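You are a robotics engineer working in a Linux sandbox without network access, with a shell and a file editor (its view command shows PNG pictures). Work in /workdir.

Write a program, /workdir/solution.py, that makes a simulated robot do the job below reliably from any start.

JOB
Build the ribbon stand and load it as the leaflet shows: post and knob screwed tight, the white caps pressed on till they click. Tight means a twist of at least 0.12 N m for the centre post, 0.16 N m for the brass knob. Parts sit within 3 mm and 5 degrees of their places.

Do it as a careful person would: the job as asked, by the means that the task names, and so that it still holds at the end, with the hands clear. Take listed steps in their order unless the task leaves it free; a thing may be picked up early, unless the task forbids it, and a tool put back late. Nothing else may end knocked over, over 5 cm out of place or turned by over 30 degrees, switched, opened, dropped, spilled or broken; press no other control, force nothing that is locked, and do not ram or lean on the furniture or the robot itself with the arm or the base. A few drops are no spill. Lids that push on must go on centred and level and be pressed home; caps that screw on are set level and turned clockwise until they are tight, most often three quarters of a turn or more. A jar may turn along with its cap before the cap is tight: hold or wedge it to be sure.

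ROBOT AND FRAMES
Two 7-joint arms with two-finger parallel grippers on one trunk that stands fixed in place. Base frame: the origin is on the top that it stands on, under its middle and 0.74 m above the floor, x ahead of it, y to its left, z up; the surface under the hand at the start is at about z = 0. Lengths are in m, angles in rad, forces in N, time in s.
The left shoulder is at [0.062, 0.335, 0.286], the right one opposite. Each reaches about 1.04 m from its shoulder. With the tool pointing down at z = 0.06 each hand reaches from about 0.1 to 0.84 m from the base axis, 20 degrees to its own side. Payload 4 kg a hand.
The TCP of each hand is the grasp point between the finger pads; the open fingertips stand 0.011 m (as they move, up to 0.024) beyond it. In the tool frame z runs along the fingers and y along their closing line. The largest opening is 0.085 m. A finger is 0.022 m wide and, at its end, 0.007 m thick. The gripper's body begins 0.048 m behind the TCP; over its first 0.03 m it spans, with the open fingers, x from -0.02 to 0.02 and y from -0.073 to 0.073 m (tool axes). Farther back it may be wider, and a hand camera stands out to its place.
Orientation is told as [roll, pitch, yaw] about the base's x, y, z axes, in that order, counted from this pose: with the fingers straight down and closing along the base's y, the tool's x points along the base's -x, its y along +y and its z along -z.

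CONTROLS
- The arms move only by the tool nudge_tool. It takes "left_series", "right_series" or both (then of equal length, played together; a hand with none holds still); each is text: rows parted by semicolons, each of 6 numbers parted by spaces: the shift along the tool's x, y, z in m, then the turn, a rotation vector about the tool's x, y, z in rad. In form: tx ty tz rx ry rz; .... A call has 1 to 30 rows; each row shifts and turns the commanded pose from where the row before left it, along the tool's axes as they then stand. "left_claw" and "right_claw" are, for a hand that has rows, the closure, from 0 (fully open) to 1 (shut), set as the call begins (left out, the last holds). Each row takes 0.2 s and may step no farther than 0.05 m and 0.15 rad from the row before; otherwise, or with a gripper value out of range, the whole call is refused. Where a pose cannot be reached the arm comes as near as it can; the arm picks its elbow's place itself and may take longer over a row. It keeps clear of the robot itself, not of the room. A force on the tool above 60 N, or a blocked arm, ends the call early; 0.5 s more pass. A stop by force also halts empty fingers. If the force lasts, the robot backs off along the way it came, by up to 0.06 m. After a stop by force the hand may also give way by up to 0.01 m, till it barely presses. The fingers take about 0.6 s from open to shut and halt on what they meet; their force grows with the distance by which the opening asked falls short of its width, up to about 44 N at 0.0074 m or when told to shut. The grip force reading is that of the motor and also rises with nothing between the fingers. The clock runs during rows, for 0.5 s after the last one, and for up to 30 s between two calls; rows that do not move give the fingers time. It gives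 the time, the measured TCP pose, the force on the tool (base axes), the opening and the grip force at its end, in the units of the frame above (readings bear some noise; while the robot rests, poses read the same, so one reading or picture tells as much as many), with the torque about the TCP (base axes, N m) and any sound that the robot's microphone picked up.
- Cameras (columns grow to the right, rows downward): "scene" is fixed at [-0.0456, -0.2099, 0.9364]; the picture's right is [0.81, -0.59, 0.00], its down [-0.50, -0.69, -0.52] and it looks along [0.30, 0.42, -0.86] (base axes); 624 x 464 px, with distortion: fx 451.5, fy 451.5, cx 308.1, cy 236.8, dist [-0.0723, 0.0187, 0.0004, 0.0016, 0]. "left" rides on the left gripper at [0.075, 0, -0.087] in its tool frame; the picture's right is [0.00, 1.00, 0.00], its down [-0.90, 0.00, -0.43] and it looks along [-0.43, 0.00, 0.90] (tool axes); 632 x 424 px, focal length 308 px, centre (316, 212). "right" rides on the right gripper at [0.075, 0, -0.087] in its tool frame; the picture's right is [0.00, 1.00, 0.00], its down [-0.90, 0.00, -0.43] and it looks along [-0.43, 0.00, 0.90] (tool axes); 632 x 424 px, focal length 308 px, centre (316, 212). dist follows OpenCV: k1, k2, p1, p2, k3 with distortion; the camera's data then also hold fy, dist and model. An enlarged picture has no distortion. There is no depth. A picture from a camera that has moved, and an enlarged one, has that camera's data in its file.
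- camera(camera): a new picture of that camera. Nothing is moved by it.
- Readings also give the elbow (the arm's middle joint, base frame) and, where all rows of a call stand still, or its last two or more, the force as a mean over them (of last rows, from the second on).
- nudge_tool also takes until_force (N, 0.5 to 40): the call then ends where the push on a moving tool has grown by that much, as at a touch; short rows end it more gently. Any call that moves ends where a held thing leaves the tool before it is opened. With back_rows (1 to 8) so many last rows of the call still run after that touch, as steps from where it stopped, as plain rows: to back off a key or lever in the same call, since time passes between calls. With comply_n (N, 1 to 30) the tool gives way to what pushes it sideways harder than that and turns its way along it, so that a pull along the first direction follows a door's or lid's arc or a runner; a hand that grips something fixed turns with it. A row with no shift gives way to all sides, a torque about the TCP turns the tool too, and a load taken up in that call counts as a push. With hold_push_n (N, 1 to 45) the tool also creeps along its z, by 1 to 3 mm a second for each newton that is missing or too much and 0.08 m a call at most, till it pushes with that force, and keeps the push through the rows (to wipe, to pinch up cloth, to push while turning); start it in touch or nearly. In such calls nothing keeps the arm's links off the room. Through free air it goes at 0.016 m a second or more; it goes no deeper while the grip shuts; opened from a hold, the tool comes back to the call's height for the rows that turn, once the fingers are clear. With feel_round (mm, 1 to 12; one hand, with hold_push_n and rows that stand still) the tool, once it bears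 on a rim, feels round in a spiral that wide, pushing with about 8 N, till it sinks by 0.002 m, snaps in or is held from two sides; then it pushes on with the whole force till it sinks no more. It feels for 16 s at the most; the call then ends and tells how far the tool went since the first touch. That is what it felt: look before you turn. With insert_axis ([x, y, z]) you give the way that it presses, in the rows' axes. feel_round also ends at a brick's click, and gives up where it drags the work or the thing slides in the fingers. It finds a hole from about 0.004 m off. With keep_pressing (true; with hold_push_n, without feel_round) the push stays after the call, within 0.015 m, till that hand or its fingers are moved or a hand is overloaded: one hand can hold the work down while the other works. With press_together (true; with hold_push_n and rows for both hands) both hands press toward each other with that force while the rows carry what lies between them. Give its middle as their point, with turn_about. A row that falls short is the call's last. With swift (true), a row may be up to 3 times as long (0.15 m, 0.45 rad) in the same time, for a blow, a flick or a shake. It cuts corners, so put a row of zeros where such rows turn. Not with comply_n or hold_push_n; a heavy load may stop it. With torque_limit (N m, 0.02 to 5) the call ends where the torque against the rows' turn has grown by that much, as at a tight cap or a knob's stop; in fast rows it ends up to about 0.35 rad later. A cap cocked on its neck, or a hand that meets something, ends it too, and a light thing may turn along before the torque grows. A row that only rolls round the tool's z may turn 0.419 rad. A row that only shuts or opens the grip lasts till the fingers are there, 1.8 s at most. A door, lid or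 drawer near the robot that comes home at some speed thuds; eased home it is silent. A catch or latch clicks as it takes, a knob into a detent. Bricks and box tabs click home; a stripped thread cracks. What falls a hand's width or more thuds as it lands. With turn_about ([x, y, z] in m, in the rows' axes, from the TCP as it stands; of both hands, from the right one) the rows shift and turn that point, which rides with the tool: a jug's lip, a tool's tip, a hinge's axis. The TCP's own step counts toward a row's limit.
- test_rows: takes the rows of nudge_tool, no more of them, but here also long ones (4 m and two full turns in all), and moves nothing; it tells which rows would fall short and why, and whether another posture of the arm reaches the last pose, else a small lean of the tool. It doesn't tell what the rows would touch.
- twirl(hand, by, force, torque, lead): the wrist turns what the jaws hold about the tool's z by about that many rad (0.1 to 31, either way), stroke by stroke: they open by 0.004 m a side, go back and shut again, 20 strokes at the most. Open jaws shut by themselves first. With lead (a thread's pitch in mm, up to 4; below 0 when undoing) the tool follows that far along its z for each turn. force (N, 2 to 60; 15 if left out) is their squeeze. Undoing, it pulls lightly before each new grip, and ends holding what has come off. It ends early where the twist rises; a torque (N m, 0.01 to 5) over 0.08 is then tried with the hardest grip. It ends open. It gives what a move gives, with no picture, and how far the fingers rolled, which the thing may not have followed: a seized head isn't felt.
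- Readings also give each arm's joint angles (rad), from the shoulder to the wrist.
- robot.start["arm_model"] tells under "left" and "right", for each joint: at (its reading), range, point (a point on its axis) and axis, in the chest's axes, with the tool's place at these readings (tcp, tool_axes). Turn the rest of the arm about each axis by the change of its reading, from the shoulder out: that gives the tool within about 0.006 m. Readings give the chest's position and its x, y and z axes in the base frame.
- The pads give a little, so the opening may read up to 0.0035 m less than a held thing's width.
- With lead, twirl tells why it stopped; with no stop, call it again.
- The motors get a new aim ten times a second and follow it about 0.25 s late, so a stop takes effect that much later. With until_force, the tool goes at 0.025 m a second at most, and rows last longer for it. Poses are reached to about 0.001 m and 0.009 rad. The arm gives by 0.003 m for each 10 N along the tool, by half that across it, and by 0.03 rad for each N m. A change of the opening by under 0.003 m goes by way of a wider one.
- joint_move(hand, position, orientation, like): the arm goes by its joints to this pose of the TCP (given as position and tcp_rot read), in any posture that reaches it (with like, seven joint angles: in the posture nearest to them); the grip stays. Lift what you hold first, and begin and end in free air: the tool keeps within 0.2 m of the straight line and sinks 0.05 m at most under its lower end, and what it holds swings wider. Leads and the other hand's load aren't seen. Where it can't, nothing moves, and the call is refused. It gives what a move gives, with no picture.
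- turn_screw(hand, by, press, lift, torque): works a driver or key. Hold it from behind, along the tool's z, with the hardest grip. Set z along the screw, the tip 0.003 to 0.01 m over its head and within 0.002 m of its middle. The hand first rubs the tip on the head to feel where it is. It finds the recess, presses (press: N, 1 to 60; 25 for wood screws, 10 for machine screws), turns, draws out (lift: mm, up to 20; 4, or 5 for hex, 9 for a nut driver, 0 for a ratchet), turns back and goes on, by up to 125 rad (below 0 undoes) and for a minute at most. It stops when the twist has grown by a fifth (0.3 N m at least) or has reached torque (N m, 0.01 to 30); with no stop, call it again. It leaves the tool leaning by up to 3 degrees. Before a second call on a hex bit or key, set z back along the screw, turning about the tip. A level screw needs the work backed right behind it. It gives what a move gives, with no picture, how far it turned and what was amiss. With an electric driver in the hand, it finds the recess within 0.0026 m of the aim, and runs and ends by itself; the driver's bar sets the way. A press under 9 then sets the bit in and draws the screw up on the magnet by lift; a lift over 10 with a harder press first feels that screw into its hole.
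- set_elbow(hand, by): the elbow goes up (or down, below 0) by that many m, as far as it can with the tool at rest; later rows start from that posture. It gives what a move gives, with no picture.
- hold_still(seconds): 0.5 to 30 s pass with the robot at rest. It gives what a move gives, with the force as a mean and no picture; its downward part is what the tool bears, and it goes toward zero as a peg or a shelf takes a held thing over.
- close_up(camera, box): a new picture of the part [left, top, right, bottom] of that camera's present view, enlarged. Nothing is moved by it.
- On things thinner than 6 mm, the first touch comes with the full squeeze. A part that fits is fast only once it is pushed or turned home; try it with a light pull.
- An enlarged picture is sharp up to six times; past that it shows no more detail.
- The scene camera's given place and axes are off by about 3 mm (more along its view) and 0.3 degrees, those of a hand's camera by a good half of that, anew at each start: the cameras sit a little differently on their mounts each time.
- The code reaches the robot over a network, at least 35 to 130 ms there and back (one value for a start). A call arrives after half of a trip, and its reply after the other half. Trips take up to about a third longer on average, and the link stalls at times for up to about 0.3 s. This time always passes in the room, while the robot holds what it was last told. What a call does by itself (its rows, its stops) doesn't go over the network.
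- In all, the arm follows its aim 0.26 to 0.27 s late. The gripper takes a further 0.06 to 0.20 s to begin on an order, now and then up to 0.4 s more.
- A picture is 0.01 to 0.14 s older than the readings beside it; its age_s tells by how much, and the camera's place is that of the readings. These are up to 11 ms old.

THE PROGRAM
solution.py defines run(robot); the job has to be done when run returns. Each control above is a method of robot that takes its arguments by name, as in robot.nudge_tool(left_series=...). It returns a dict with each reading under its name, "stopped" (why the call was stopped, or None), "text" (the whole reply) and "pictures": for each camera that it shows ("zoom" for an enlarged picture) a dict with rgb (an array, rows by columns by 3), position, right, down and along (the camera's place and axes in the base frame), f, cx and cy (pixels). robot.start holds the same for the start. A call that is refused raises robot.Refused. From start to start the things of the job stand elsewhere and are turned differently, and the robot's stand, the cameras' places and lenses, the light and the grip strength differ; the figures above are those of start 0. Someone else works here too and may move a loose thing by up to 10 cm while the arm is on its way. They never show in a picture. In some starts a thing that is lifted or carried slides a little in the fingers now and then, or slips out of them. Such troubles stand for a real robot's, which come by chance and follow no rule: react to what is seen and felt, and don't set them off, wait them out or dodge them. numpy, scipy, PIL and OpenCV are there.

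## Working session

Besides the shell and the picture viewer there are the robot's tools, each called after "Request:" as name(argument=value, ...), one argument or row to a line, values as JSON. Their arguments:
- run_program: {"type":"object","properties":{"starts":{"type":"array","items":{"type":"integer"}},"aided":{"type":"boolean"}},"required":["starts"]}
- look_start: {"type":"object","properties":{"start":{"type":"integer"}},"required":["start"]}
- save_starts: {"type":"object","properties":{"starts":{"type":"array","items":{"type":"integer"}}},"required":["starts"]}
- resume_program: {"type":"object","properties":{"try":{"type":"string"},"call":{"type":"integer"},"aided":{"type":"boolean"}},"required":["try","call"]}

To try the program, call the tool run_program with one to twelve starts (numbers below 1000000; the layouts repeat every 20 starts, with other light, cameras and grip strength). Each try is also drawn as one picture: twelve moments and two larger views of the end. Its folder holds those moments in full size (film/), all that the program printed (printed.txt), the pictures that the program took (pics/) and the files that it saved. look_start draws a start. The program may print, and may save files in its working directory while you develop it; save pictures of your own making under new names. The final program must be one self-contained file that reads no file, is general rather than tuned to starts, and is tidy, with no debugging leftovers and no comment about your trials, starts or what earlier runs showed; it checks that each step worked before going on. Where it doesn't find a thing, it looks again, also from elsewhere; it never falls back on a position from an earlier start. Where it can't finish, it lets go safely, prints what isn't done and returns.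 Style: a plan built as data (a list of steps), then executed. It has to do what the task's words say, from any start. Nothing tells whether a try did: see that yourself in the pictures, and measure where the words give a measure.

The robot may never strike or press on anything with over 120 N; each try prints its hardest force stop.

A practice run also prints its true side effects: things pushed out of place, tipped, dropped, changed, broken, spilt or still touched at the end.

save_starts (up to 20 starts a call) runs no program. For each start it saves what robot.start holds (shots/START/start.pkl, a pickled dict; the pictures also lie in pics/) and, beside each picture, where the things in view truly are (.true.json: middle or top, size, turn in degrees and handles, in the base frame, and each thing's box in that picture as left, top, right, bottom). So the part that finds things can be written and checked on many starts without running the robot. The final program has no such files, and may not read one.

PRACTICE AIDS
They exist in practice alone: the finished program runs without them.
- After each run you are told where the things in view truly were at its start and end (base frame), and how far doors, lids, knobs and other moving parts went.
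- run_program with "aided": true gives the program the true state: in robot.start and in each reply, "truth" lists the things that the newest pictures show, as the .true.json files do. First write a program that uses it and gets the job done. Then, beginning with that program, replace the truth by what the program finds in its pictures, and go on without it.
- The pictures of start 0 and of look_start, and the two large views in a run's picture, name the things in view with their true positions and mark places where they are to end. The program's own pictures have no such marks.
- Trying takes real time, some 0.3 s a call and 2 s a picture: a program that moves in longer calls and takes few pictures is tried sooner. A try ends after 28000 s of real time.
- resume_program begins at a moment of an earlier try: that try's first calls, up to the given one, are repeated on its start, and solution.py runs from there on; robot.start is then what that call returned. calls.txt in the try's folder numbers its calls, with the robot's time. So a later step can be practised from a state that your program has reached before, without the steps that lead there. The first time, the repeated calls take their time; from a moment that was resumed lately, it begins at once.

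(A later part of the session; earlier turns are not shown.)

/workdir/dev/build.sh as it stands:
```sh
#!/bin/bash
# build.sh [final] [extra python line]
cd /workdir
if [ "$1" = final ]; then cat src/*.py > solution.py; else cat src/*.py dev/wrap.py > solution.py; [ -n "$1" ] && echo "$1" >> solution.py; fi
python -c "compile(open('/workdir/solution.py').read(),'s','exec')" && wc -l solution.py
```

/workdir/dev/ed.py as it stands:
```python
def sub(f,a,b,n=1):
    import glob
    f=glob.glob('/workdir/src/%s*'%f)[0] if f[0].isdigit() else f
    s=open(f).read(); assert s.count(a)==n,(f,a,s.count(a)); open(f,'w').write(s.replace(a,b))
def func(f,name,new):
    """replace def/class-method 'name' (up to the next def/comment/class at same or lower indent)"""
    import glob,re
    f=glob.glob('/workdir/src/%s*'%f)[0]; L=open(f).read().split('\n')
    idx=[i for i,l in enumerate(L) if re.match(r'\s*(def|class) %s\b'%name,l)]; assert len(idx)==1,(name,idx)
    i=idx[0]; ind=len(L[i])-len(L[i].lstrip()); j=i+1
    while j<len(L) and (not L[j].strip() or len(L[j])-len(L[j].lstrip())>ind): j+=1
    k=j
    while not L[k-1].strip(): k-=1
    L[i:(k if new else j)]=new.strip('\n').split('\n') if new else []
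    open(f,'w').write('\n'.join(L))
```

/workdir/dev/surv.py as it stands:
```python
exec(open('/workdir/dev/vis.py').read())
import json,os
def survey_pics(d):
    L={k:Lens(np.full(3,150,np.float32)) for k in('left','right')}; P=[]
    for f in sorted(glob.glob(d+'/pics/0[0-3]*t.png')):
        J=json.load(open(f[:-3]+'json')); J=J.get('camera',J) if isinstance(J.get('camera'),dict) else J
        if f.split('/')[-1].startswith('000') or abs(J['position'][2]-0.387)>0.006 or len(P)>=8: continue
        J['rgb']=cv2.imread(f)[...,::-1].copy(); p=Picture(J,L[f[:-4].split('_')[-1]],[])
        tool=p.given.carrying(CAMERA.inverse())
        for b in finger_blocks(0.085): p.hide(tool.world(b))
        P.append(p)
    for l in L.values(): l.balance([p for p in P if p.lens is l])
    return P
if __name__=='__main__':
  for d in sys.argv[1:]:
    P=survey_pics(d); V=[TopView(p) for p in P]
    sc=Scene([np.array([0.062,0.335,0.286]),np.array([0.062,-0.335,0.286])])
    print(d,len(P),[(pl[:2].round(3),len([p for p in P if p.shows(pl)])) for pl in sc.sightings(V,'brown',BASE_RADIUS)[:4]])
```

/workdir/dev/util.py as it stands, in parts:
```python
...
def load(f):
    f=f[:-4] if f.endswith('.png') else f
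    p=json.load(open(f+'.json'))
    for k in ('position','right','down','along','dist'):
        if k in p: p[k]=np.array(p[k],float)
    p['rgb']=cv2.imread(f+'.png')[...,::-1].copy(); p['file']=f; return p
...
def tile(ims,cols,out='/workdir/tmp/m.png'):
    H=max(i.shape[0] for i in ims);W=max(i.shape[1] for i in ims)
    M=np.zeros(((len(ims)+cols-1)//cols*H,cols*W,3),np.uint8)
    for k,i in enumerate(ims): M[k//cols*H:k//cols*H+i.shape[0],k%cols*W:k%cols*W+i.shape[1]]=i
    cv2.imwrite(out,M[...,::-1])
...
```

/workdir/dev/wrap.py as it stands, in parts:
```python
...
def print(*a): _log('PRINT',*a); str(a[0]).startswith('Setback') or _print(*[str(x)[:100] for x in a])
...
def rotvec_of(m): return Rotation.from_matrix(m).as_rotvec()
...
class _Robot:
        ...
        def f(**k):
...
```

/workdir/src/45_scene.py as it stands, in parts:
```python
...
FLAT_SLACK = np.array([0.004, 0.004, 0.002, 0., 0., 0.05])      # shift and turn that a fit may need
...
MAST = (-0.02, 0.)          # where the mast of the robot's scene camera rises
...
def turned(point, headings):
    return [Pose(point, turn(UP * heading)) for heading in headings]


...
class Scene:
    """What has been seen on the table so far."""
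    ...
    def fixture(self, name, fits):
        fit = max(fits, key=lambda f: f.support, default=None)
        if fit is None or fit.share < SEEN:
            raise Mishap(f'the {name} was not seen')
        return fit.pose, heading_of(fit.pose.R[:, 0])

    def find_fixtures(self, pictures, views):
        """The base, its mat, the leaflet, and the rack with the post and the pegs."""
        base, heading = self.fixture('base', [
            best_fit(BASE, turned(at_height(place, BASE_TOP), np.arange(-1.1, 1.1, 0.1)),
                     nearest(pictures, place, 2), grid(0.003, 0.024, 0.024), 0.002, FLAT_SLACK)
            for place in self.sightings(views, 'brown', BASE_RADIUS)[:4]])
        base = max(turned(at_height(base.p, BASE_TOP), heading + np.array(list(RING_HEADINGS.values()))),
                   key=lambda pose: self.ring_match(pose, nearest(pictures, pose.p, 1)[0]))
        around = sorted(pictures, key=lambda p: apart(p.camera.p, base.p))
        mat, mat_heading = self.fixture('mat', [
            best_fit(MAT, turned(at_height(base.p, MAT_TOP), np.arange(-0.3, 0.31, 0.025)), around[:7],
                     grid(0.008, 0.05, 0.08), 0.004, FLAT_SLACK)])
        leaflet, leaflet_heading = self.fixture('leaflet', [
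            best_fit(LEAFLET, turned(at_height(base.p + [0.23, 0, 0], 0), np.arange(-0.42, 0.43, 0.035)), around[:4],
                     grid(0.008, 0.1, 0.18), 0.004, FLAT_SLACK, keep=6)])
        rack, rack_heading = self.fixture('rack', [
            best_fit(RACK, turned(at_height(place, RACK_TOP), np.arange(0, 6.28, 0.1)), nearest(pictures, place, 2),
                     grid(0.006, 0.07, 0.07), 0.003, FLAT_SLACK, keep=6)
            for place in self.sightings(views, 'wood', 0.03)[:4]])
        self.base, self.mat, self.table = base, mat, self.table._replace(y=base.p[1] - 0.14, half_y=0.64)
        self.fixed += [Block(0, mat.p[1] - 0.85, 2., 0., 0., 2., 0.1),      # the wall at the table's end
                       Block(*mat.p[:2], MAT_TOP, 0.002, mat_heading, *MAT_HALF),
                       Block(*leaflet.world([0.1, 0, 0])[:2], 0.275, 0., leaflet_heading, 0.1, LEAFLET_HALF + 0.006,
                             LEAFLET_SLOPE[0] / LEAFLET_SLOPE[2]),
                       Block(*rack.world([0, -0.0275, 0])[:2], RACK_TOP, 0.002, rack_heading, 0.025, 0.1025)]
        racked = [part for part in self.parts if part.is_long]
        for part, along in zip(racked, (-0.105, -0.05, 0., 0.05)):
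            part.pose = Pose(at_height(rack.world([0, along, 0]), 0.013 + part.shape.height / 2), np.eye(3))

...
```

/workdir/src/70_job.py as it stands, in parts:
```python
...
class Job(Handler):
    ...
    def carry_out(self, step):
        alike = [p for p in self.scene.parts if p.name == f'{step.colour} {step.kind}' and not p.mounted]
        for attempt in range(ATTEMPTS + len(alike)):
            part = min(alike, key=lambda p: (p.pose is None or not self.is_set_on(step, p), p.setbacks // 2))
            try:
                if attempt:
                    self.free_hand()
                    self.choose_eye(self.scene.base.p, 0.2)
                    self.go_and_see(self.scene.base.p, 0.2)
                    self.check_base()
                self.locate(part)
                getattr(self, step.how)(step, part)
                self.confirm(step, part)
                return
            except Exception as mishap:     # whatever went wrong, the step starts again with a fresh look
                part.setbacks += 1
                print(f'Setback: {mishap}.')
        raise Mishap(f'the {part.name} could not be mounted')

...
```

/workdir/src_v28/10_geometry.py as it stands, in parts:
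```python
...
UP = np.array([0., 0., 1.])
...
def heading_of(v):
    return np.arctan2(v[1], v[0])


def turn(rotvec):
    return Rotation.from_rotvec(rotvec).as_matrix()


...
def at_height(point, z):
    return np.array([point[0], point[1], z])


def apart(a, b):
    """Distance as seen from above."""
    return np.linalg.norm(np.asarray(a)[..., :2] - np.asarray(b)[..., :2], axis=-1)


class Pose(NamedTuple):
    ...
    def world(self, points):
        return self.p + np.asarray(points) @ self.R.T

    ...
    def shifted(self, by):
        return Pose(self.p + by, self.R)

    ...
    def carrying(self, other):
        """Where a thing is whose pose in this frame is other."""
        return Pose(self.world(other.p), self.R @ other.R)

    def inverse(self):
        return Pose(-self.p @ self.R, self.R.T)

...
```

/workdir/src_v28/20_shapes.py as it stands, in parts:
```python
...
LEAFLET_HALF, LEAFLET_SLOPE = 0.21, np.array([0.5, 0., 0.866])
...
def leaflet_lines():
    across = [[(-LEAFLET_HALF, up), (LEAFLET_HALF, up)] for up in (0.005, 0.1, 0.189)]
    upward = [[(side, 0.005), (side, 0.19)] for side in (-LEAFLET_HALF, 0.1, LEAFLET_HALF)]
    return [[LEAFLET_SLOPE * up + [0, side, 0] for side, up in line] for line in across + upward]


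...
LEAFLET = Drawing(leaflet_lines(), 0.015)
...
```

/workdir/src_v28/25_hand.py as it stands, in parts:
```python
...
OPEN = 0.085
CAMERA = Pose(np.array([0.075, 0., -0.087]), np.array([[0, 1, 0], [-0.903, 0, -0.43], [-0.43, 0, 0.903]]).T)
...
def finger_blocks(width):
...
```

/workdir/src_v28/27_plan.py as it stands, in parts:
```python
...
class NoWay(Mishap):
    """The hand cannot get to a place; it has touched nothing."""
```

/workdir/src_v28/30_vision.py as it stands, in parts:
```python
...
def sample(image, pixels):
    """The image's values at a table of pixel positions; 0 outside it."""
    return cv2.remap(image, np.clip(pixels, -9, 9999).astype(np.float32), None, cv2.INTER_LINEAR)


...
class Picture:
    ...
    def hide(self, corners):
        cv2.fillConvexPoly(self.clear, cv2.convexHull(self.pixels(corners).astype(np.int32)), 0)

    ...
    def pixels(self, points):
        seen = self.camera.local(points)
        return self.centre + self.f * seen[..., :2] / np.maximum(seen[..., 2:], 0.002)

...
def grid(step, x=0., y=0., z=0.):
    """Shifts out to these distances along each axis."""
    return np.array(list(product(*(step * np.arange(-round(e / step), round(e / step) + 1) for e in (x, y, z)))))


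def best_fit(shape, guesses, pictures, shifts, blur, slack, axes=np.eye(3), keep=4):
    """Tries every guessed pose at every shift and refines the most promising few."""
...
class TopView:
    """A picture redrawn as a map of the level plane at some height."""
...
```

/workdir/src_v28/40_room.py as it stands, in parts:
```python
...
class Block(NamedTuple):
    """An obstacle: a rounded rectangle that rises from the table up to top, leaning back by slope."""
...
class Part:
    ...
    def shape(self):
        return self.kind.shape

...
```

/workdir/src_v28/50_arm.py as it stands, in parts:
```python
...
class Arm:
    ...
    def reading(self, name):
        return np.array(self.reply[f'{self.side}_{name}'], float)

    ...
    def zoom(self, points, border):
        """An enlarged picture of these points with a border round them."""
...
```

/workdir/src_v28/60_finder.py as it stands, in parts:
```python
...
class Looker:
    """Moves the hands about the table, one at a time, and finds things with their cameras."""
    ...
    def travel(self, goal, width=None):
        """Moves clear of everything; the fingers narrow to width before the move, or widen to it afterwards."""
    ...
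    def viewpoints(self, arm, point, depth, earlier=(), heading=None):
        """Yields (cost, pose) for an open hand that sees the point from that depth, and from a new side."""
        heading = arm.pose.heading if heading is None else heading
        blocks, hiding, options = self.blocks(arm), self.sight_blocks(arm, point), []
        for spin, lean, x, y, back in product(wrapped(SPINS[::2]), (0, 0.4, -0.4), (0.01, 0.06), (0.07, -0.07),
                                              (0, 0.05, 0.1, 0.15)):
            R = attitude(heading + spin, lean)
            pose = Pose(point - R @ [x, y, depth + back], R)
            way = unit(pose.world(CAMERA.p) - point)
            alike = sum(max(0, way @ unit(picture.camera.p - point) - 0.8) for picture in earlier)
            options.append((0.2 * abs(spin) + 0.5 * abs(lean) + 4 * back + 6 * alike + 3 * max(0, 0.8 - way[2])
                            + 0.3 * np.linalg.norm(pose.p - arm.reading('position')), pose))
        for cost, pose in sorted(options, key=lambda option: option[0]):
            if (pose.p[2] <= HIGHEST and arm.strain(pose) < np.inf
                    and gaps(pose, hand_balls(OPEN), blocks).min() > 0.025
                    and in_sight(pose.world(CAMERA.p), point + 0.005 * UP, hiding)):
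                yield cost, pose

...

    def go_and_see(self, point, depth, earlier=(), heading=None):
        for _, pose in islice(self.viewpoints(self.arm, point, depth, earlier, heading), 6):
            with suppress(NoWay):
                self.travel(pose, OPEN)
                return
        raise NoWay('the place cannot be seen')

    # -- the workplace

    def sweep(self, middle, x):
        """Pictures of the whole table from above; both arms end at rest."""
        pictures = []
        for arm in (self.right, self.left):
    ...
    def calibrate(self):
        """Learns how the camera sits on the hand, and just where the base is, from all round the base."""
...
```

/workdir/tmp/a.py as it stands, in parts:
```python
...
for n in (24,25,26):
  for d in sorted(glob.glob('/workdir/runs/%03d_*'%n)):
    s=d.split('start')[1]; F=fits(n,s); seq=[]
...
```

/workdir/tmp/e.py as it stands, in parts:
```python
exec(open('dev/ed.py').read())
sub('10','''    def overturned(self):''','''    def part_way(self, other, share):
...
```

View /workdir/tmp/m.png

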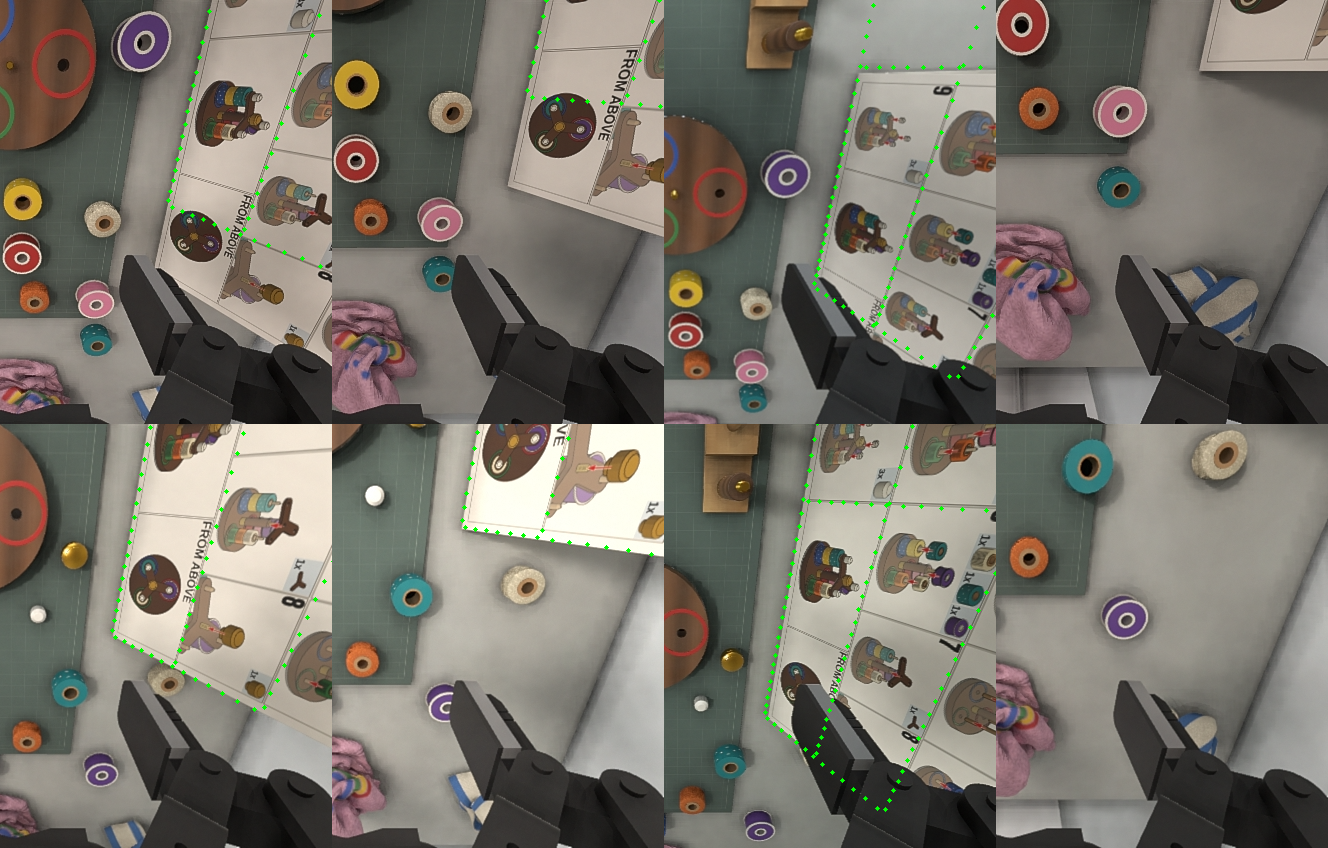

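```bash
cd /workdir && awk 'NR>39' tmp/sfuzz.txt | grep -vE "\[[0-4]\. [0-4]\. [0-4]\. [0-4]\.\] \[\]" | cut -c1-250; wc -l tmp/sfuzz.txt; pgrep -f sfuzz; cat > tmp/lf2.py <<'E'
__name__='x'
exec(open('/workdir/dev/surv.py').read())
ims=[]
for d in ('runs/035_start509','runs/035_start516'):
    S=pickle.load(open(d+'/states.pkl','rb')); st=S[sorted(S)[0]]; P=survey_pics(d)
    for p,i in zip(P,[1]*4+[0]*4): p.lens.error=Pose(*st['lens'][i][1])
    b=Block(*st['fixed'][8]); R=turn(UP*b.heading); L=Pose(np.array([b.x,b.y,0])-0.1*R[:,0],R)
    s,u=np.meshgrid(np.arange(0.25,-0.25,-0.0008),np.arange(0.26,-0.02,-0.0008))
    W=L.world(u[...,None]*LEAFLET_SLOPE+s[...,None]*[0,1,0]); acc=0;n=0
    for p in P:
        px=p.pixels(W); w=sample(p.clear,px)[...,None].astype(float); acc=acc+w*sample(p.rgb,px)/p.lens.grey*150; n=n+w
    im=(acc/np.maximum(n,1)).clip(0,255).astype(np.uint8)
    for t in np.arange(-0.25,0.251,0.05): cv2.line(im,(int((0.25-t)/0.0008),340),(int((0.25-t)/0.0008),350),(255,0,0),1)
    for t in np.arange(0,0.26,0.05): cv2.line(im,(0,int((0.26-t)/0.0008)),(10,int((0.26-t)/0.0008)),(255,0,0),1)
    ims.append(im)
tile(ims,2)
E
python tmp/lf2.py
```

```text
030_start212 [(0.79), (0.63), (0.55)
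39 tmp/sfuzz.txt
10720
```

View /workdir/tmp/m.png

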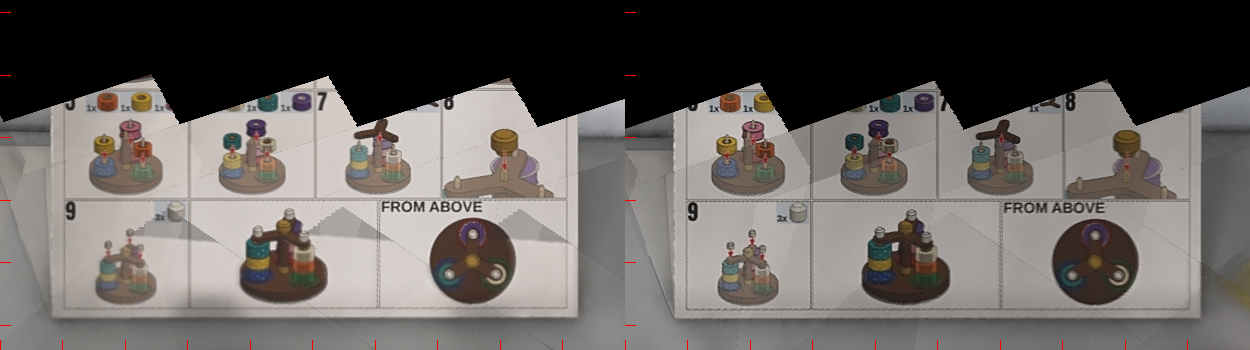

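```bash
cd /workdir && python - <<'E'
exec(open('dev/ed.py').read())
sub('20','''    upward = [[(side, 0.005), (side, 0.19)] for side in (-LEAFLET_HALF, 0.1, LEAFLET_HALF)]
''','''    upward = [[(side, 0.005), (side, up)]
              for side, up in ((-LEAFLET_HALF, 0.19), (-0.052, 0.1), (0.1, 0.19), (LEAFLET_HALF, 0.19))]
''')
sub('45','''        leaflet, leaflet_heading = self.fixture('leaflet', [
            best_fit(LEAFLET, turned(at_height(base.p + [0.23, 0, 0], 0), np.arange(-0.42, 0.43, 0.035)), around[:4],
                     grid(0.008, 0.1, 0.18), 0.004, FLAT_SLACK, keep=6)])
''','''        rough = best_fit(LEAFLET, turned(at_height(base.p + [0.23, 0, 0], 0), np.arange(-0.42, 0.43, 0.035)),
                         around[:6], grid(0.008, 0.1, 0.18), 0.004, FLAT_SLACK, keep=6).pose
        leaflet, leaflet_heading = self.fixture('leaflet', [        # its panels repeat, so a fit may be off by one
            best_fit(LEAFLET, [rough.shifted(aside * rough.R[:, 1])], around[:7], grid(0.003, 0.003, 0.027), 0.002,
                     FLAT_SLACK) for aside in np.arange(-0.15, 0.16, 0.05)])
''')
sub('60','''            options.append((0.2 * abs(spin) + 0.5 * abs(lean) + 4 * back + 6 * alike + 3 * max(0, 0.8 - way[2])
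                            + 0.3 * np.linalg.norm(pose.p - arm.reading('position')), pose))''','''            options.append((0.2 * abs(spin) + 0.5 * abs(lean) + 4 * back + 6 * alike + 3 * max(0, 0.8 - way[2])
                            + 0.3 * np.linalg.norm(pose.p - arm.reading('position')) + (pose.p[0] < MAST[0]), pose))''')
func('60','go_and_see','''
    def go_and_see(self, point, depth, earlier=(), heading=None):
        failed = []
        untried = (pose for _, pose in self.viewpoints(self.arm, point, depth, earlier, heading)
                   if not any(np.allclose(pose.R, bad.R) and apart(pose.p, bad.p) < 0.05 for bad in failed))
        for pose in islice(untried, 8):
            with suppress(NoWay):
                self.travel(pose, OPEN)
                return
            failed.append(pose)
        raise NoWay('the place cannot be seen')
''')
E
cat > dev/leaf.py <<'E'
__name__='x'
exec(open('/workdir/dev/surv.py').read())
cv2.setNumThreads(1)
D=sorted((d for d in glob.glob('/workdir/runs/0[23]*_start*') if d.split('/')[-1][:3] not in('026','031') and (os.path.exists(d+'/pics/004_right.png') or os.path.exists(d+'/pics/003_right.png'))),key=lambda d:(int(d.split('start')[1])%20,d))
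for d in D:
    n=int(d.split('start')[1])%20
    if sys.argv[1:] and str(n) not in sys.argv[1:]: continue
    P=survey_pics(d)
    if len(P)<7: continue
    sc=Scene([np.array([0.062,0.335,0.286]),np.array([0.062,-0.335,0.286])]); f0=sc.fixture; t=time.process_time()
    def fx(name,fits):
        if name=='leaflet':
            b=max(fits,key=lambda f:f.support); alt=max(f.support for f in fits if apart(f.pose.p,b.pose.p)>0.025)
            print(n,d.split('start')[1],(b.pose.p[:2]*1000).round().astype(int),'%.2f'%heading_of(b.pose.R[:,0]),'%.2f %.1f/%.1f'%(b.share,b.support,alt),end=' | ',flush=True)
        return f0(name,fits)
    sc.fixture=fx; sc.find_fixtures(P,[TopView(p) for p in P])
print(time.process_time()-t)
E
timeout 560 python dev/leaf.py
```

```text
0 0 [506 262] 0.09 0.52 1.3/0.5 | 0 0 [506 262] 0.09 0.51 1.3/0.5 | 0 20 [507 257] 0.09 0.53 1.3/0.6 | 0 200 [508 263] 0.09 0.50 1.1/0.5 | 0 600 [507 262] 0.08 0.52 1.3/0.6 | 1 301 [508 271] -0.13 0.48 1.0/0.6 | 1 601 [508 270] -0.12 0.57 1.4/0.7 | 2 2 [501  21] 0.01 0.52 1.1/0.5 | 2 2 [501  21] 0.00 0.52 1.1/0.6 | 2 2 [501  21] 0.01 0.51 1.1/0.5 | 2 302 [502  22] 0.00 0.48 1.0/0.6 | 2 602 [502  17] 0.00 0.52 1.2/0.6 | 3 3 [515 -13] -0.03 0.59 1.4/0.6 | 3 3 [514 -13] -0.03 0.57 1.4/0.6 | 3 3 [515 -13] -0.03 0.57 1.4/0.6 | 3 303 [518 -14] -0.03 0.48 1.0/0.4 | 3 503 [515 -10] -0.04 0.49 1.0/0.5 | 4 24 [457  51] -0.01 0.54 1.6/0.7 | 4 304 [457  53] -0.02 0.38 0.7/0.7 | 4 404 [455  53] -0.01 0.54 1.6/0.8 | 5 5 [501 -39] 0.07 0.55 1.5/0.6 | 5 305 [500 -40] 0.08 0.50 1.2/0.6 | 5 605 [504 -38] 0.07 0.50 1.1/0.6 | 6 26 [519 283] 0.07 0.42 0.7/0.3 | 6 206 [513 282] 0.07 0.53 1.3/0.5 | 7 27 [456 135] 0.05 0.51 1.5/0.6 | 7 307 [455 131] 0.05 0.41 1.0/0.3 | 7 407 [453 131] 0.05 0.45 1.2/0.2 | 7 607 [452 132] 0.05 0.41 1.0/0.4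 | 8 8 [514 107] -0.12 0.52 1.2/0.4 | 8 8 [513 106] -0.11 0.52 1.3/0.5 | 8 8 [513 106] -0.11 0.51 1.2/0.4 | 8 308 [513 104] -0.12 0.50 1.2/0.2 | 8 508 [510 105] -0.12 0.54 1.3/0.5 | 9 9 [525  74] 0.02 0.56 1.4/0.5 | 9 9 [525  74] 0.02 0.55 1.4/0.5 | 9 29 [525  73] 0.02 0.46 1.0/0.3 | 9 209 [524  76] 0.02 0.55 1.3/0.6 | 9 409 [524  74] 0.02 0.52 1.2/0.5 | 9 509 [524  74] 0.02 0.56 1.3/0.6 | 10 30 [477  69] 0.02 0.57 1.8/0.7 | 10 210 [480  69] 0.03 0.53 1.6/0.7 | 11 31 [507 135] -0.08 0.51 1.2/0.4 | 11 311 [506 136] -0.07 0.57 1.4/0.6 | 11 611 [508 135] -0.08 0.58 1.5/0.6 | 12 32 [489 186] 0.01 0.48 1.2/0.5 | 12 212 [488 185] 0.00 0.56 1.5/0.6 | 12 512 [487 185] 0.00 0.50 1.2/0.4 | 13 213 [520  22] 0.06 0.57 1.3/0.5 | 13 613 [525  24] 0.06 0.43 0.8/0.4 | 14 14 [503 342] 0.08 0.56 1.2/0.6 | 14 414 [505 341] 0.08 0.58 1.4/0.4 | 15 15 [527  53] -0.04 0.54 1.2/0.4 | 15 15 [527  53] -0.04 0.56 1.3/0.4 | 15 215 [525  54] -0.05 0.49 1.1/0.6 | 15 515 [523  55] -0.04 0.48 1.1/0.5 | 16 416 [522 269] -0.01 0.53 1.1/0.6 | 16 516 [526 270] -0.01 0.52 1.1/0.6 | 17 17 [511 225] 0.02 0.54 1.2/0.5 | 17 417 [514 224] 0.02 0.52 1.3/0.4 | 18 18 [508 178] 0.04 0.47 1.1/0.3 | 18 18 [508 178] 0.04 0.50 1.2/0.3 | 18 418 [509 181] 0.05 0.49 1.2/0.5 | 19 19 [530 281] 0.02 0.46 0.9/0.4 | 19 19 [530 281] 0.02 0.46 0.9/0.4 | 19 19 [530 281] 0.02 0.47 0.9/0.4 | 19 219 [528 279] 0.03 0.52 1.1/0.4 | 19 419 [526 281] 0.03 0.46 0.9/0.3 | 19 519 [526 278] 0.03 0.52 1.1/0.4 | 19 539 [533 282] 0.03 0.48 0.9/0.4 | 19 619 [525 282] 0.03 0.59 1.4/0.6 | 7.600848124000038
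```

```bash
cd /workdir && awk 'NR>39' tmp/sfuzz.txt | grep -vE "\[[0-4]\. [0-4]\. [0-4]\. [0-4]\.\] \[\]" | cut -c1-250; wc -l tmp/sfuzz.txt
```

```text
030_start212 [(0.79), (0.63), (0.55)
39 tmp/sfuzz.txt
```

```bash
cd /workdir && cat > tmp/lf3.py <<'E'
__name__='x'
exec(open('/workdir/dev/surv.py').read())
for d in sys.argv[1:]:
    P=survey_pics(d)
    def find():
        sc=Scene([np.array([0.062,0.335,0.286]),np.array([0.062,-0.335,0.286])]); f0=sc.fixture
        def fx(name,fits):
            if name=='leaflet': print([((f.pose.p[:2]*1000).round().astype(int).tolist(),round(float(f.support),2)) for f in fits])
            return f0(name,fits)
        sc.fixture=fx; sc.find_fixtures(P,[TopView(p) for p in P]); return sc
    sc=find()
    F=[f for f in sorted(glob.glob(d+'/pics/0*t.png'))][10:18]
    class A: pass
    for side,l,fs in (('right',P[0].lens,F[:4]),('left',P[-1].lens,F[4:])):
        Q=[]
        for f in fs:
            J=json.load(open(f[:-3]+'json')); J=J.get('camera',J) if isinstance(J.get('camera'),dict) else J
            J['rgb']=cv2.imread(f)[...,::-1].copy(); p=Picture(J,l,[]); tool=p.given.carrying(CAMERA.inverse())
            for b in finger_blocks(0.085): p.hide(tool.world(b))
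            Q.append(p)
        j=A(); j.scene=sc; j.arm=A(); j.arm.shoulder=np.zeros(3); j.arm.sign=1; j.arm.lens=l; j.arm.look=Q.pop; j.go_and_see=lambda *a:None
        Looker.calibrate(j); print(side,l.error.p*1000,rotvec_of(l.error.R)*1000)
    find()
E
python tmp/lf3.py runs/032_start304 runs/036_start613; python dev/kin.py 4 7 18 | cut -c1-200;  python dev/undef.py | grep -v "unused local"
```

```text
[([451, -101], -0.16), ([455, -57], -0.06), ([455, 31], -0.18), ([457, 53], 0.72), ([458, 100], 0.29), ([458, 163], 0.7), ([459, 207], 0.25)]
right [ 0.1639  0.0376 -4.4134] [-1.9135  1.5339 -0.0336]
left [-0.4038 -0.6808  1.8977] [-2.7155 -3.7197 -0.1634]
[([454, -98], 0.42), ([454, -59], 0.84), ([455, 28], 0.8), ([455, 51], 1.86), ([455, 100], 0.59), ([456, 162], 0.87), ([457, 205], 0.27)]
[([533, -129], -0.0), ([531, -89], 0.17), ([528, -30], 0.21), ([525, 24], 0.81), ([523, 67], 0.24), ([519, 131], 0.37), ([516, 175], 0.16)]
right [-1.2438 -0.1068 -3.0651] [0.5011 1.7111 1.2167]
left [-0.2065  0.5895  2.9921] [-1.3932 -0.3691 -4.016 ]
[([529, -129], 0.34), ([527, -88], 0.51), ([523, -27], 0.43), ([519, 24], 1.23), ([517, 71], 0.46), ([513, 134], 0.68), ([511, 173], 0.34)]
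4 sim 910 calls 539 cpu 24 []
7 sim 971 calls 560 cpu 34 ['put plate', 'put knob']
18 sim 877 calls 519 cpu 39 []
unused globals {'run'}
unused methods set()
long lines []
```

```bash
cd /workdir && pkill -f sfuzz; dev/build.sh final && cp solution.py final_v29.py && cp -r src src_v29 && md5sum solution.py
```

```text
1752 solution.py
f31dbd9231132af1100351f8265f2c2f  solution.py
```

Request:
run_program(
  starts=[700,704,706,707,710,714,717,718],
)

```text
start 700: the program ran to its end; ended at 1674 s after 855 calls; force stops 0; side effects: none; picture: runs/038_start700/film.png
truly, at the start (base frame, m): stand peg middle [0.42, 0.57, 0.076], turned -90.0 degrees; stand peg middle [0.42, 0.52, 0.076], turned -90.0 degrees; stand peg middle [0.42, 0.47, 0.076], turned -90.0 degrees; ribbon spool middle [0.342, 0.0, 0.02], turned 41.0 degrees; ribbon spool middle [0.413, -0.188, 0.013], turned 110.0 degrees; ribbon spool middle [0.113, 0.113, 0.013], turned -123.0 degrees; tape roll middle [0.351, -0.081, 0.02], turned -26.0 degrees; tape roll middle [0.198, 0.007, 0.02], turned 32.0 degrees; tape roll middle [0.546, -0.036, 0.013], turned 14.0 degrees; twine bobbin middle [0.34, 0.083, 0.02], turned 11.0 degrees; twine bobbin middle [0.428, -0.015, 0.02], turned 34.0 degrees; twine bobbin middle [0.436, 0.096, 0.02], turned -146.0 degrees; top plate middle [0.289, 0.532, 0.027], turned -80.0 degrees; centre post middle [0.42, 0.415, 0.066], turned -90.0 degrees; peg cap middle [0.504, 0.555, 0.01], turned 176.0 degrees; peg cap middle [0.353, 0.419, 0.017], turned -42.0 degrees
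truly, at the end (base frame, m): ribbon spool middle [0.372, 0.25, 0.046], turned 41.0 degrees; ribbon spool middle [0.371, 0.251, 0.072], turned 95.0 degrees; ribbon spool middle [0.371, 0.251, 0.098], turned -78.0 degrees; tape roll middle [0.287, 0.299, 0.046], turned -26.0 degrees; tape roll middle [0.287, 0.299, 0.072], turned 78.0 degrees; tape roll middle [0.288, 0.299, 0.098], turned 13.0 degrees; twine bobbin middle [0.287, 0.202, 0.046], turned 12.0 degrees; twine bobbin middle [0.288, 0.201, 0.072], turned 34.0 degrees; twine bobbin middle [0.288, 0.201, 0.098], turned -146.0 degrees; top plate middle [0.33, 0.25, 0.121], turned -90.0 degrees; centre post middle [0.315, 0.25, 0.086], turned -135.0 degrees; peg cap middle [0.287, 0.299, 0.138], turned 116.0 degrees; peg cap middle [0.287, 0.202, 0.138], turned 18.0 degrees; peg cap middle [0.371, 0.25, 0.138], turned 40.0 degrees; brass knob middle [0.315, 0.25, 0.137], turned 119.0 degrees; pink t-shirt middle [0.339, -0.325, 0.035], its own corners (two of the hem, then the upper outer ends) [[0.258, -0.321, 0.002], [0.334, -0.302, 0.001], [0.355, -0.423, 0.001], [0.278, -0.252, 0.003]], the middle of its top edge [0.431, -0.378, 0.002], 17% lying open
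Setback: the teal tape is no longer where it was seen.
The ribbon stand is built and loaded.

start 704: the program ran to its end; ended at 1701 s after 865 calls; force stops 0; side effects: none; picture: runs/038_start704/film.png
truly, at the start (base frame, m): stand peg middle [0.37, 0.32, 0.076], turned -90.0 degrees; stand peg middle [0.37, 0.27, 0.076], turned -90.0 degrees; stand peg middle [0.37, 0.22, 0.076], turned -90.0 degrees; ribbon spool middle [0.193, -0.329, 0.02], turned -180.0 degrees; ribbon spool middle [0.467, -0.407, 0.013], turned -116.0 degrees; tape roll middle [0.268, -0.402, 0.017], turned -81.0 degrees; tape roll middle [0.181, -0.428, 0.013], turned -151.0 degrees; tape roll middle [0.399, -0.235, 0.02], turned 101.0 degrees; twine bobbin middle [0.131, -0.093, 0.017], turned -177.0 degrees; twine bobbin middle [0.34, -0.328, 0.02], turned 92.0 degrees; twine bobbin middle [0.54, -0.224, 0.013], turned -69.0 degrees; top plate middle [0.239, 0.282, 0.027], turned -80.0 degrees; centre post middle [0.37, 0.165, 0.066], turned -90.0 degrees; peg cap middle [0.452, 0.293, 0.01], turned 132.0 degrees; peg cap middle [0.35, -0.122, 0.017], turned 113.0 degrees; peg cap middle [0.477, 0.361, 0.01], turned -173.0 degrees
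truly, at the end (base frame, m): stand peg middle [0.321, 0.0, 0.076], turned -90.0 degrees; stand peg middle [0.237, 0.049, 0.076], turned 180.0 degrees; ribbon spool middle [0.321, 0.0, 0.046], turned 103.0 degrees; ribbon spool middle [0.321, 0.001, 0.072], turned -180.0 degrees; ribbon spool middle [0.32, 0.001, 0.098], turned -100.0 degrees; tape roll middle [0.237, 0.048, 0.046], turned -112.0 degrees; tape roll middle [0.236, 0.047, 0.072], turned -26.0 degrees; tape roll middle [0.237, 0.048, 0.098], turned 116.0 degrees; twine bobbin middle [0.236, -0.049, 0.046], turned 123.0 degrees; twine bobbin middle [0.237, -0.049, 0.072], turned -134.0 degrees; twine bobbin middle [0.238, -0.049, 0.098], turned -83.0 degrees; top plate middle [0.279, 0.0, 0.121], turned -90.0 degrees; peg cap middle [0.321, 0.0, 0.138], turned 146.0 degrees; peg cap middle [0.237, 0.049, 0.138], turned 112.0 degrees; peg cap middle [0.236, -0.049, 0.138], turned 142.0 degrees; brass knob middle [0.265, 0.0, 0.137], turned 116.0 degrees
The ribbon stand is built and loaded.

start 706: the program ran to its end; ended at 1709 s after 891 calls; force stops 0; side effects: none; picture: runs/038_start706/film.png
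truly, at the start (base frame, m): stand peg middle [0.42, 0.57, 0.076], turned -90.0 degrees; stand peg middle [0.42, 0.52, 0.076], turned -90.0 degrees; stand peg middle [0.42, 0.47, 0.076], turned -90.0 degrees; ribbon spool middle [0.396, 0.019, 0.02], turned -118.0 degrees; ribbon spool middle [0.354, -0.154, 0.017], turned 26.0 degrees; tape roll middle [0.473, -0.128, 0.018], turned -100.0 degrees; tape roll middle [0.237, -0.093, 0.02], turned 160.0 degrees; tape roll middle [0.562, 0.003, 0.013], turned -128.0 degrees; twine bobbin middle [0.377, 0.103, 0.02], turned 51.0 degrees; twine bobbin middle [0.351, -0.074, 0.02], turned -33.0 degrees; twine bobbin middle [0.255, 0.09, 0.02], turned 142.0 degrees; top plate middle [0.289, 0.532, 0.027], turned -80.0 degrees; centre post middle [0.42, 0.415, 0.066], turned -90.0 degrees; peg cap middle [0.439, 0.156, 0.017], turned -88.0 degrees; peg cap middle [0.13, 0.405, 0.01], turned 169.0 degrees; peg cap middle [0.311, 0.679, 0.01], turned 6.0 degrees
truly, at the end (base frame, m): stand peg middle [0.371, 0.25, 0.076], turned -146.0 degrees; stand peg middle [0.287, 0.202, 0.076], turned -163.0 degrees; ribbon spool middle [0.372, 0.25, 0.046], turned -118.0 degrees; ribbon spool middle [0.371, 0.251, 0.072], turned -20.0 degrees; ribbon spool middle [0.371, 0.251, 0.098], turned 163.0 degrees; tape roll middle [0.288, 0.298, 0.046], turned -171.0 degrees; tape roll middle [0.288, 0.298, 0.072], turned -171.0 degrees; tape roll middle [0.287, 0.298, 0.098], turned -139.0 degrees; twine bobbin middle [0.288, 0.201, 0.046], turned 21.0 degrees; twine bobbin middle [0.288, 0.201, 0.072], turned -33.0 degrees; twine bobbin middle [0.288, 0.201, 0.098], turned 142.0 degrees; top plate middle [0.329, 0.25, 0.121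], turned -91.0 degrees; centre post middle [0.315, 0.25, 0.086], turned -90.0 degrees; peg cap middle [0.287, 0.202, 0.138], turned -88.0 degrees; peg cap middle [0.371, 0.25, 0.138], turned 124.0 degrees; peg cap middle [0.287, 0.299, 0.138], turned -54.0 degrees
Setback: the blue tape slipped out of the fingers.
Setback: the teal tape slipped out of the fingers.
The ribbon stand is built and loaded.

start 707: the program ran to its end; ended at 1859 s after 926 calls; force stops 0; side effects: none; picture: runs/038_start707/film.png
truly, at the start (base frame, m): stand peg middle [0.37, 0.52, 0.076], turned -90.0 degrees; stand peg middle [0.37, 0.47, 0.076], turned -90.0 degrees; stand peg middle [0.37, 0.42, 0.076], turned -90.0 degrees; ribbon spool middle [0.129, -0.04, 0.017], turned -179.0 degrees; ribbon spool middle [0.475, -0.178, 0.013], turned 24.0 degrees; ribbon spool middle [0.031, -0.127, 0.013], turned -96.0 degrees; tape roll middle [0.401, 0.014, 0.02], turned -173.0 degrees; tape roll middle [0.191, -0.157, 0.02], turned -70.0 degrees; tape roll middle [0.075, 0.18, 0.013], turned 88.0 degrees; twine bobbin middle [0.129, 0.081, 0.017], turned 149.0 degrees; twine bobbin middle [0.328, -0.154, 0.02], turned -167.0 degrees; twine bobbin middle [0.262, -0.03, 0.02], turned -10.0 degrees; top plate middle [0.239, 0.482, 0.027], turned -80.0 degrees; centre post middle [0.37, 0.365, 0.066], turned -90.0 degrees; peg cap middle [0.397, 0.065, 0.017], turned -167.0 degrees; peg cap middle [0.24, 0.388, 0.017], turned -94.0 degrees
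truly, at the end (base frame, m): stand peg middle [0.321, 0.201, 0.076], turned -79.0 degrees; stand peg middle [0.237, 0.249, 0.076], turned 124.0 degrees; stand peg middle [0.238, 0.152, 0.076], turned -147.0 degrees; ribbon spool middle [0.322, 0.201, 0.046], turned -178.0 degrees; ribbon spool middle [0.322, 0.202, 0.072], turned 144.0 degrees; ribbon spool middle [0.322, 0.201, 0.098], turned -97.0 degrees; tape roll middle [0.238, 0.249, 0.046], turned -39.0 degrees; tape roll middle [0.239, 0.249, 0.072], turned -69.0 degrees; tape roll middle [0.238, 0.249, 0.098], turned 58.0 degrees; twine bobbin middle [0.237, 0.152, 0.046], turned 39.0 degrees; twine bobbin middle [0.238, 0.152, 0.072], turned 132.0 degrees; twine bobbin middle [0.239, 0.152, 0.098], turned -25.0 degrees; top plate middle [0.28, 0.2, 0.121], turned -91.0 degrees; peg cap middle [0.321, 0.201, 0.138], turned 180.0 degrees; peg cap middle [0.238, 0.249, 0.138], turned -64.0 degrees; peg cap middle [0.238, 0.152, 0.138], turned 135.0 degrees
Setback: the green bobbin is no longer where it was seen.
The ribbon stand is built and loaded.

start 710: the program ran to its end; ended at 1729 s after 843 calls; force stops 0; side effects: none; picture: runs/038_start710/film.png
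truly, at the start (base frame, m): stand peg middle [0.37, 0.42, 0.076], turned -90.0 degrees; stand peg middle [0.37, 0.37, 0.076], turned -90.0 degrees; stand peg middle [0.37, 0.32, 0.076], turned -90.0 degrees; ribbon spool middle [0.139, -0.272, 0.019], turned 91.0 degrees; ribbon spool middle [0.437, -0.196, 0.017], turned 75.0 degrees; ribbon spool middle [0.359, -0.115, 0.02], turned 102.0 degrees; tape roll middle [0.394, -0.333, 0.013], turned 165.0 degrees; tape roll middle [0.118, -0.072, 0.013], turned 116.0 degrees; tape roll middle [0.4, 0.009, 0.02], turned 102.0 degrees; twine bobbin middle [0.269, -0.348, 0.013], turned -32.0 degrees; twine bobbin middle [0.077, -0.172, 0.013], turned -15.0 degrees; twine bobbin middle [0.203, -0.116, 0.02], turned -133.0 degrees; top plate middle [0.239, 0.382, 0.027], turned -80.0 degrees; centre post middle [0.37, 0.265, 0.066], turned -90.0 degrees; peg cap middle [0.11, 0.251, 0.01], turned 34.0 degrees; peg cap middle [0.427, 0.374, 0.013], turned -45.0 degrees
truly, at the end (base frame, m): stand peg middle [0.321, 0.1, 0.076], turned -72.0 degrees; stand peg middle [0.237, 0.148, 0.076], turned -90.0 degrees; stand peg middle [0.237, 0.051, 0.076], turned -91.0 degrees; ribbon spool middle [0.322, 0.101, 0.046], turned 92.0 degrees; ribbon spool middle [0.322, 0.1, 0.072], turned -62.0 degrees; ribbon spool middle [0.322, 0.101, 0.098], turned 102.0 degrees; tape roll middle [0.238, 0.149, 0.046], turned 163.0 degrees; tape roll middle [0.237, 0.148, 0.072], turned 71.0 degrees; tape roll middle [0.237, 0.148, 0.098], turned 72.0 degrees; twine bobbin middle [0.237, 0.052, 0.046], turned 118.0 degrees; twine bobbin middle [0.238, 0.05, 0.072], turned 1.0 degrees; twine bobbin middle [0.238, 0.051, 0.098],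 turned -118.0 degrees; top plate middle [0.279, 0.1, 0.121], turned -90.0 degrees; centre post middle [0.265, 0.1, 0.086], turned -120.0 degrees; peg cap middle [0.237, 0.148, 0.138], turned 19.0 degrees; peg cap middle [0.237, 0.051, 0.138], turned -44.0 degrees
Setback: the brown plate slipped out of the fingers.
The ribbon stand is built and loaded.

start 714: the program ran to its end; ended at 1663 s after 825 calls; force stops 0; side effects: none; picture: runs/038_start714/film.png
truly, at the start (base frame, m): stand peg middle [0.42, 0.57, 0.076], turned -90.0 degrees; stand peg middle [0.42, 0.52, 0.076], turned -90.0 degrees; stand peg middle [0.42, 0.47, 0.076], turned -90.0 degrees; ribbon spool middle [0.577, -0.139, 0.013], turned 79.0 degrees; ribbon spool middle [0.44, 0.112, 0.02], turned 104.0 degrees; ribbon spool middle [0.228, 0.075, 0.02], turned -95.0 degrees; tape roll middle [0.305, -0.007, 0.02], turned -117.0 degrees; tape roll middle [0.223, -0.037, 0.02], turned 148.0 degrees; twine bobbin middle [0.18, 0.18, 0.017], turned -16.0 degrees; twine bobbin middle [0.538, 0.003, 0.013], turned -126.0 degrees; top plate middle [0.289, 0.532, 0.027], turned -80.0 degrees; centre post middle [0.42, 0.415, 0.066], turned -90.0 degrees; peg cap middle [0.269, 0.414, 0.017], turned -15.0 degrees; peg cap middle [0.138, 0.379, 0.01], turned -54.0 degrees; peg cap middle [0.359, 0.103, 0.017], turned 85.0 degrees; brass knob middle [0.448, 0.303, 0.019], turned -57.0 degrees
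truly, at the end (base frame, m): stand peg middle [0.371, 0.25, 0.076], turned -165.0 degrees; ribbon spool middle [0.372, 0.25, 0.046], turned -147.0 degrees; ribbon spool middle [0.372, 0.25, 0.072], turned 104.0 degrees; ribbon spool middle [0.372, 0.25, 0.098], turned -20.0 degrees; tape roll middle [0.287, 0.299, 0.046], turned -15.0 degrees; tape roll middle [0.288, 0.299, 0.072], turned 3.0 degrees; tape roll middle [0.287, 0.299, 0.098], turned 148.0 degrees; twine bobbin middle [0.287, 0.202, 0.046], turned -76.0 degrees; twine bobbin middle [0.287, 0.202, 0.072], turned 146.0 degrees; twine bobbin middle [0.287, 0.202, 0.098], turned -126.0 degrees; top plate middle [0.33, 0.25, 0.121], turned -90.0 degrees; peg cap middle [0.287, 0.202, 0.138], turned 136.0 degrees; peg cap middle [0.371, 0.25, 0.138], turned -53.0 degrees; peg cap middle [0.287, 0.299, 0.138], turned 24.0 degrees; brass knob middle [0.315, 0.25, 0.137], turned -62.0 degrees; pink t-shirt middle [0.339, -0.325, 0.035], its own corners (two of the hem, then the upper outer ends) [[0.258, -0.321, 0.002], [0.334, -0.302, 0.001], [0.355, -0.423, 0.001], [0.278, -0.252, 0.003]], the middle of its top edge [0.431, -0.378, 0.002], 17% lying open
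Setback: the red spool is no longer where it was seen.
The ribbon stand is built and loaded.

start 717: the program ran to its end; ended at 1631 s after 829 calls; force stops 0; side effects: none; picture: runs/038_start717/film.png
truly, at the start (base frame, m): stand peg middle [0.42, 0.57, 0.076], turned -90.0 degrees; stand peg middle [0.42, 0.52, 0.076], turned -90.0 degrees; stand peg middle [0.42, 0.47, 0.076], turned -90.0 degrees; ribbon spool middle [0.321, -0.033, 0.02], turned -157.0 degrees; ribbon spool middle [0.53, -0.075, 0.013], turned -148.0 degrees; ribbon spool middle [0.297, 0.101, 0.02], turned -14.0 degrees; tape roll middle [0.282, -0.12, 0.02], turned 123.0 degrees; tape roll middle [0.141, 0.121, 0.013], turned -90.0 degrees; tape roll middle [0.457, 0.147, 0.02], turned 179.0 degrees; twine bobbin middle [0.453, 0.075, 0.02], turned 79.0 degrees; twine bobbin middle [0.207, 0.011, 0.02], turned -130.0 degrees; top plate middle [0.289, 0.532, 0.027], turned -80.0 degrees; centre post middle [0.42, 0.415, 0.066], turned -90.0 degrees; peg cap middle [0.153, 0.343, 0.01], turned 10.0 degrees; peg cap middle [0.173, 0.228, 0.01], turned 130.0 degrees; brass knob middle [0.29, 0.393, 0.019], turned 18.0 degrees
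truly, at the end (base frame, m): stand peg middle [0.371, 0.25, 0.076], turned -148.0 degrees; stand peg middle [0.287, 0.299, 0.076], turned -58.0 degrees; ribbon spool middle [0.371, 0.251, 0.046], turned -173.0 degrees; ribbon spool middle [0.37, 0.251, 0.072], turned 77.0 degrees; ribbon spool middle [0.371, 0.251, 0.098], turned -30.0 degrees; tape roll middle [0.287, 0.299, 0.046], turned -12.0 degrees; tape roll middle [0.288, 0.299, 0.072], turned -17.0 degrees; tape roll middle [0.287, 0.299, 0.098], turned -151.0 degrees; twine bobbin middle [0.287, 0.202, 0.046], turned 63.0 degrees; twine bobbin middle [0.287, 0.202, 0.072], turned -114.0 degrees; twine bobbin middle [0.288, 0.202, 0.098], turned -11.0 degrees; top plate middle [0.329, 0.25, 0.121], turned -90.0 degrees; peg cap middle [0.287, 0.202, 0.138], turned 40.0 degrees; peg cap middle [0.371, 0.25, 0.138], turned 129.0 degrees; peg cap middle [0.287, 0.299, 0.138], turned 170.0 degrees; brass knob middle [0.315, 0.25, 0.137], turned -24.0 degrees
The ribbon stand is built and loaded.

start 718: the program ran to its end; ended at 1656 s after 907 calls; force stops 0; side effects: none; picture: runs/038_start718/film.png
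truly, at the start (base frame, m): stand peg middle [0.42, 0.57, 0.076], turned -90.0 degrees; stand peg middle [0.42, 0.52, 0.076], turned -90.0 degrees; stand peg middle [0.42, 0.47, 0.076], turned -90.0 degrees; ribbon spool middle [0.259, -0.006, 0.02], turned 119.0 degrees; ribbon spool middle [0.433, -0.179, 0.013], turned 77.0 degrees; ribbon spool middle [0.378, 0.105, 0.02], turned -87.0 degrees; tape roll middle [0.152, -0.094, 0.013], turned -122.0 degrees; tape roll middle [0.056, 0.108, 0.013], turned -135.0 degrees; tape roll middle [0.454, 0.306, 0.02], turned -14.0 degrees; twine bobbin middle [0.135, 0.074, 0.013], turned -80.0 degrees; twine bobbin middle [0.146, 0.163, 0.013], turned 159.0 degrees; twine bobbin middle [0.334, -0.116, 0.02], turned -67.0 degrees; top plate middle [0.289, 0.532, 0.027], turned -80.0 degrees; centre post middle [0.42, 0.415, 0.066], turned -90.0 degrees; peg cap middle [0.447, 0.224, 0.017], turned 43.0 degrees; peg cap middle [0.128, 0.269, 0.01], turned 96.0 degrees
truly, at the end (base frame, m): stand peg middle [0.371, 0.25, 0.076], turned -149.0 degrees; stand peg middle [0.287, 0.202, 0.076], turned -163.0 degrees; ribbon spool middle [0.372, 0.25, 0.046], turned 104.0 degrees; ribbon spool middle [0.371, 0.251, 0.072], turned 47.0 degrees; ribbon spool middle [0.371, 0.251, 0.098], turned -87.0 degrees; tape roll middle [0.288, 0.299, 0.046], turned -32.0 degrees; tape roll middle [0.287, 0.299, 0.072], turned -46.0 degrees; tape roll middle [0.288, 0.299, 0.098], turned -73.0 degrees; twine bobbin middle [0.287, 0.202, 0.046], turned 175.0 degrees; twine bobbin middle [0.288, 0.202, 0.072], turned 159.0 degrees; twine bobbin middle [0.287, 0.202, 0.098], turned -67.0 degrees; top plate middle [0.329, 0.251,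 0.121], turned -91.0 degrees; centre post middle [0.315, 0.25, 0.086], turned -91.0 degrees; peg cap middle [0.287, 0.202, 0.138], turned 44.0 degrees; peg cap middle [0.371, 0.25, 0.138], turned 110.0 degrees; peg cap middle [0.287, 0.299, 0.138], turned 22.0 degrees
Setback: the wood peg does not go onto its seat.
The ribbon stand is built and loaded.
```

```bash
cd /workdir; ls runs/038_start700/film | tail -4; cat > dev/ends.py <<'E'
import sys,glob,cv2,numpy as np
sys.path.insert(0,'/workdir/dev')
from util import tile
ims=[]
for d in sorted(glob.glob('/workdir/runs/%03d_*'%int(sys.argv[1]))):
    F=sorted(glob.glob(d+'/pics/*zoom.png'),key=lambda f:int(f.split('/')[-1].split('_')[0]))
    im=cv2.imread(F[-4]); im=cv2.resize(im,None,fx=380/im.shape[1],fy=380/im.shape[1],interpolation=cv2.INTER_AREA); im=(255*(im/255)**0.75).astype(np.uint8)
    cv2.putText(im,d[-3:],(3,16),0,0.6,(0,255,255),2); ims.append(im[...,::-1])
tile(ims,4)
E
python dev/ends.py 38
```

```text
08_1028s.png
09_1201s.png
10_1467s.png
11_1674s.png
```

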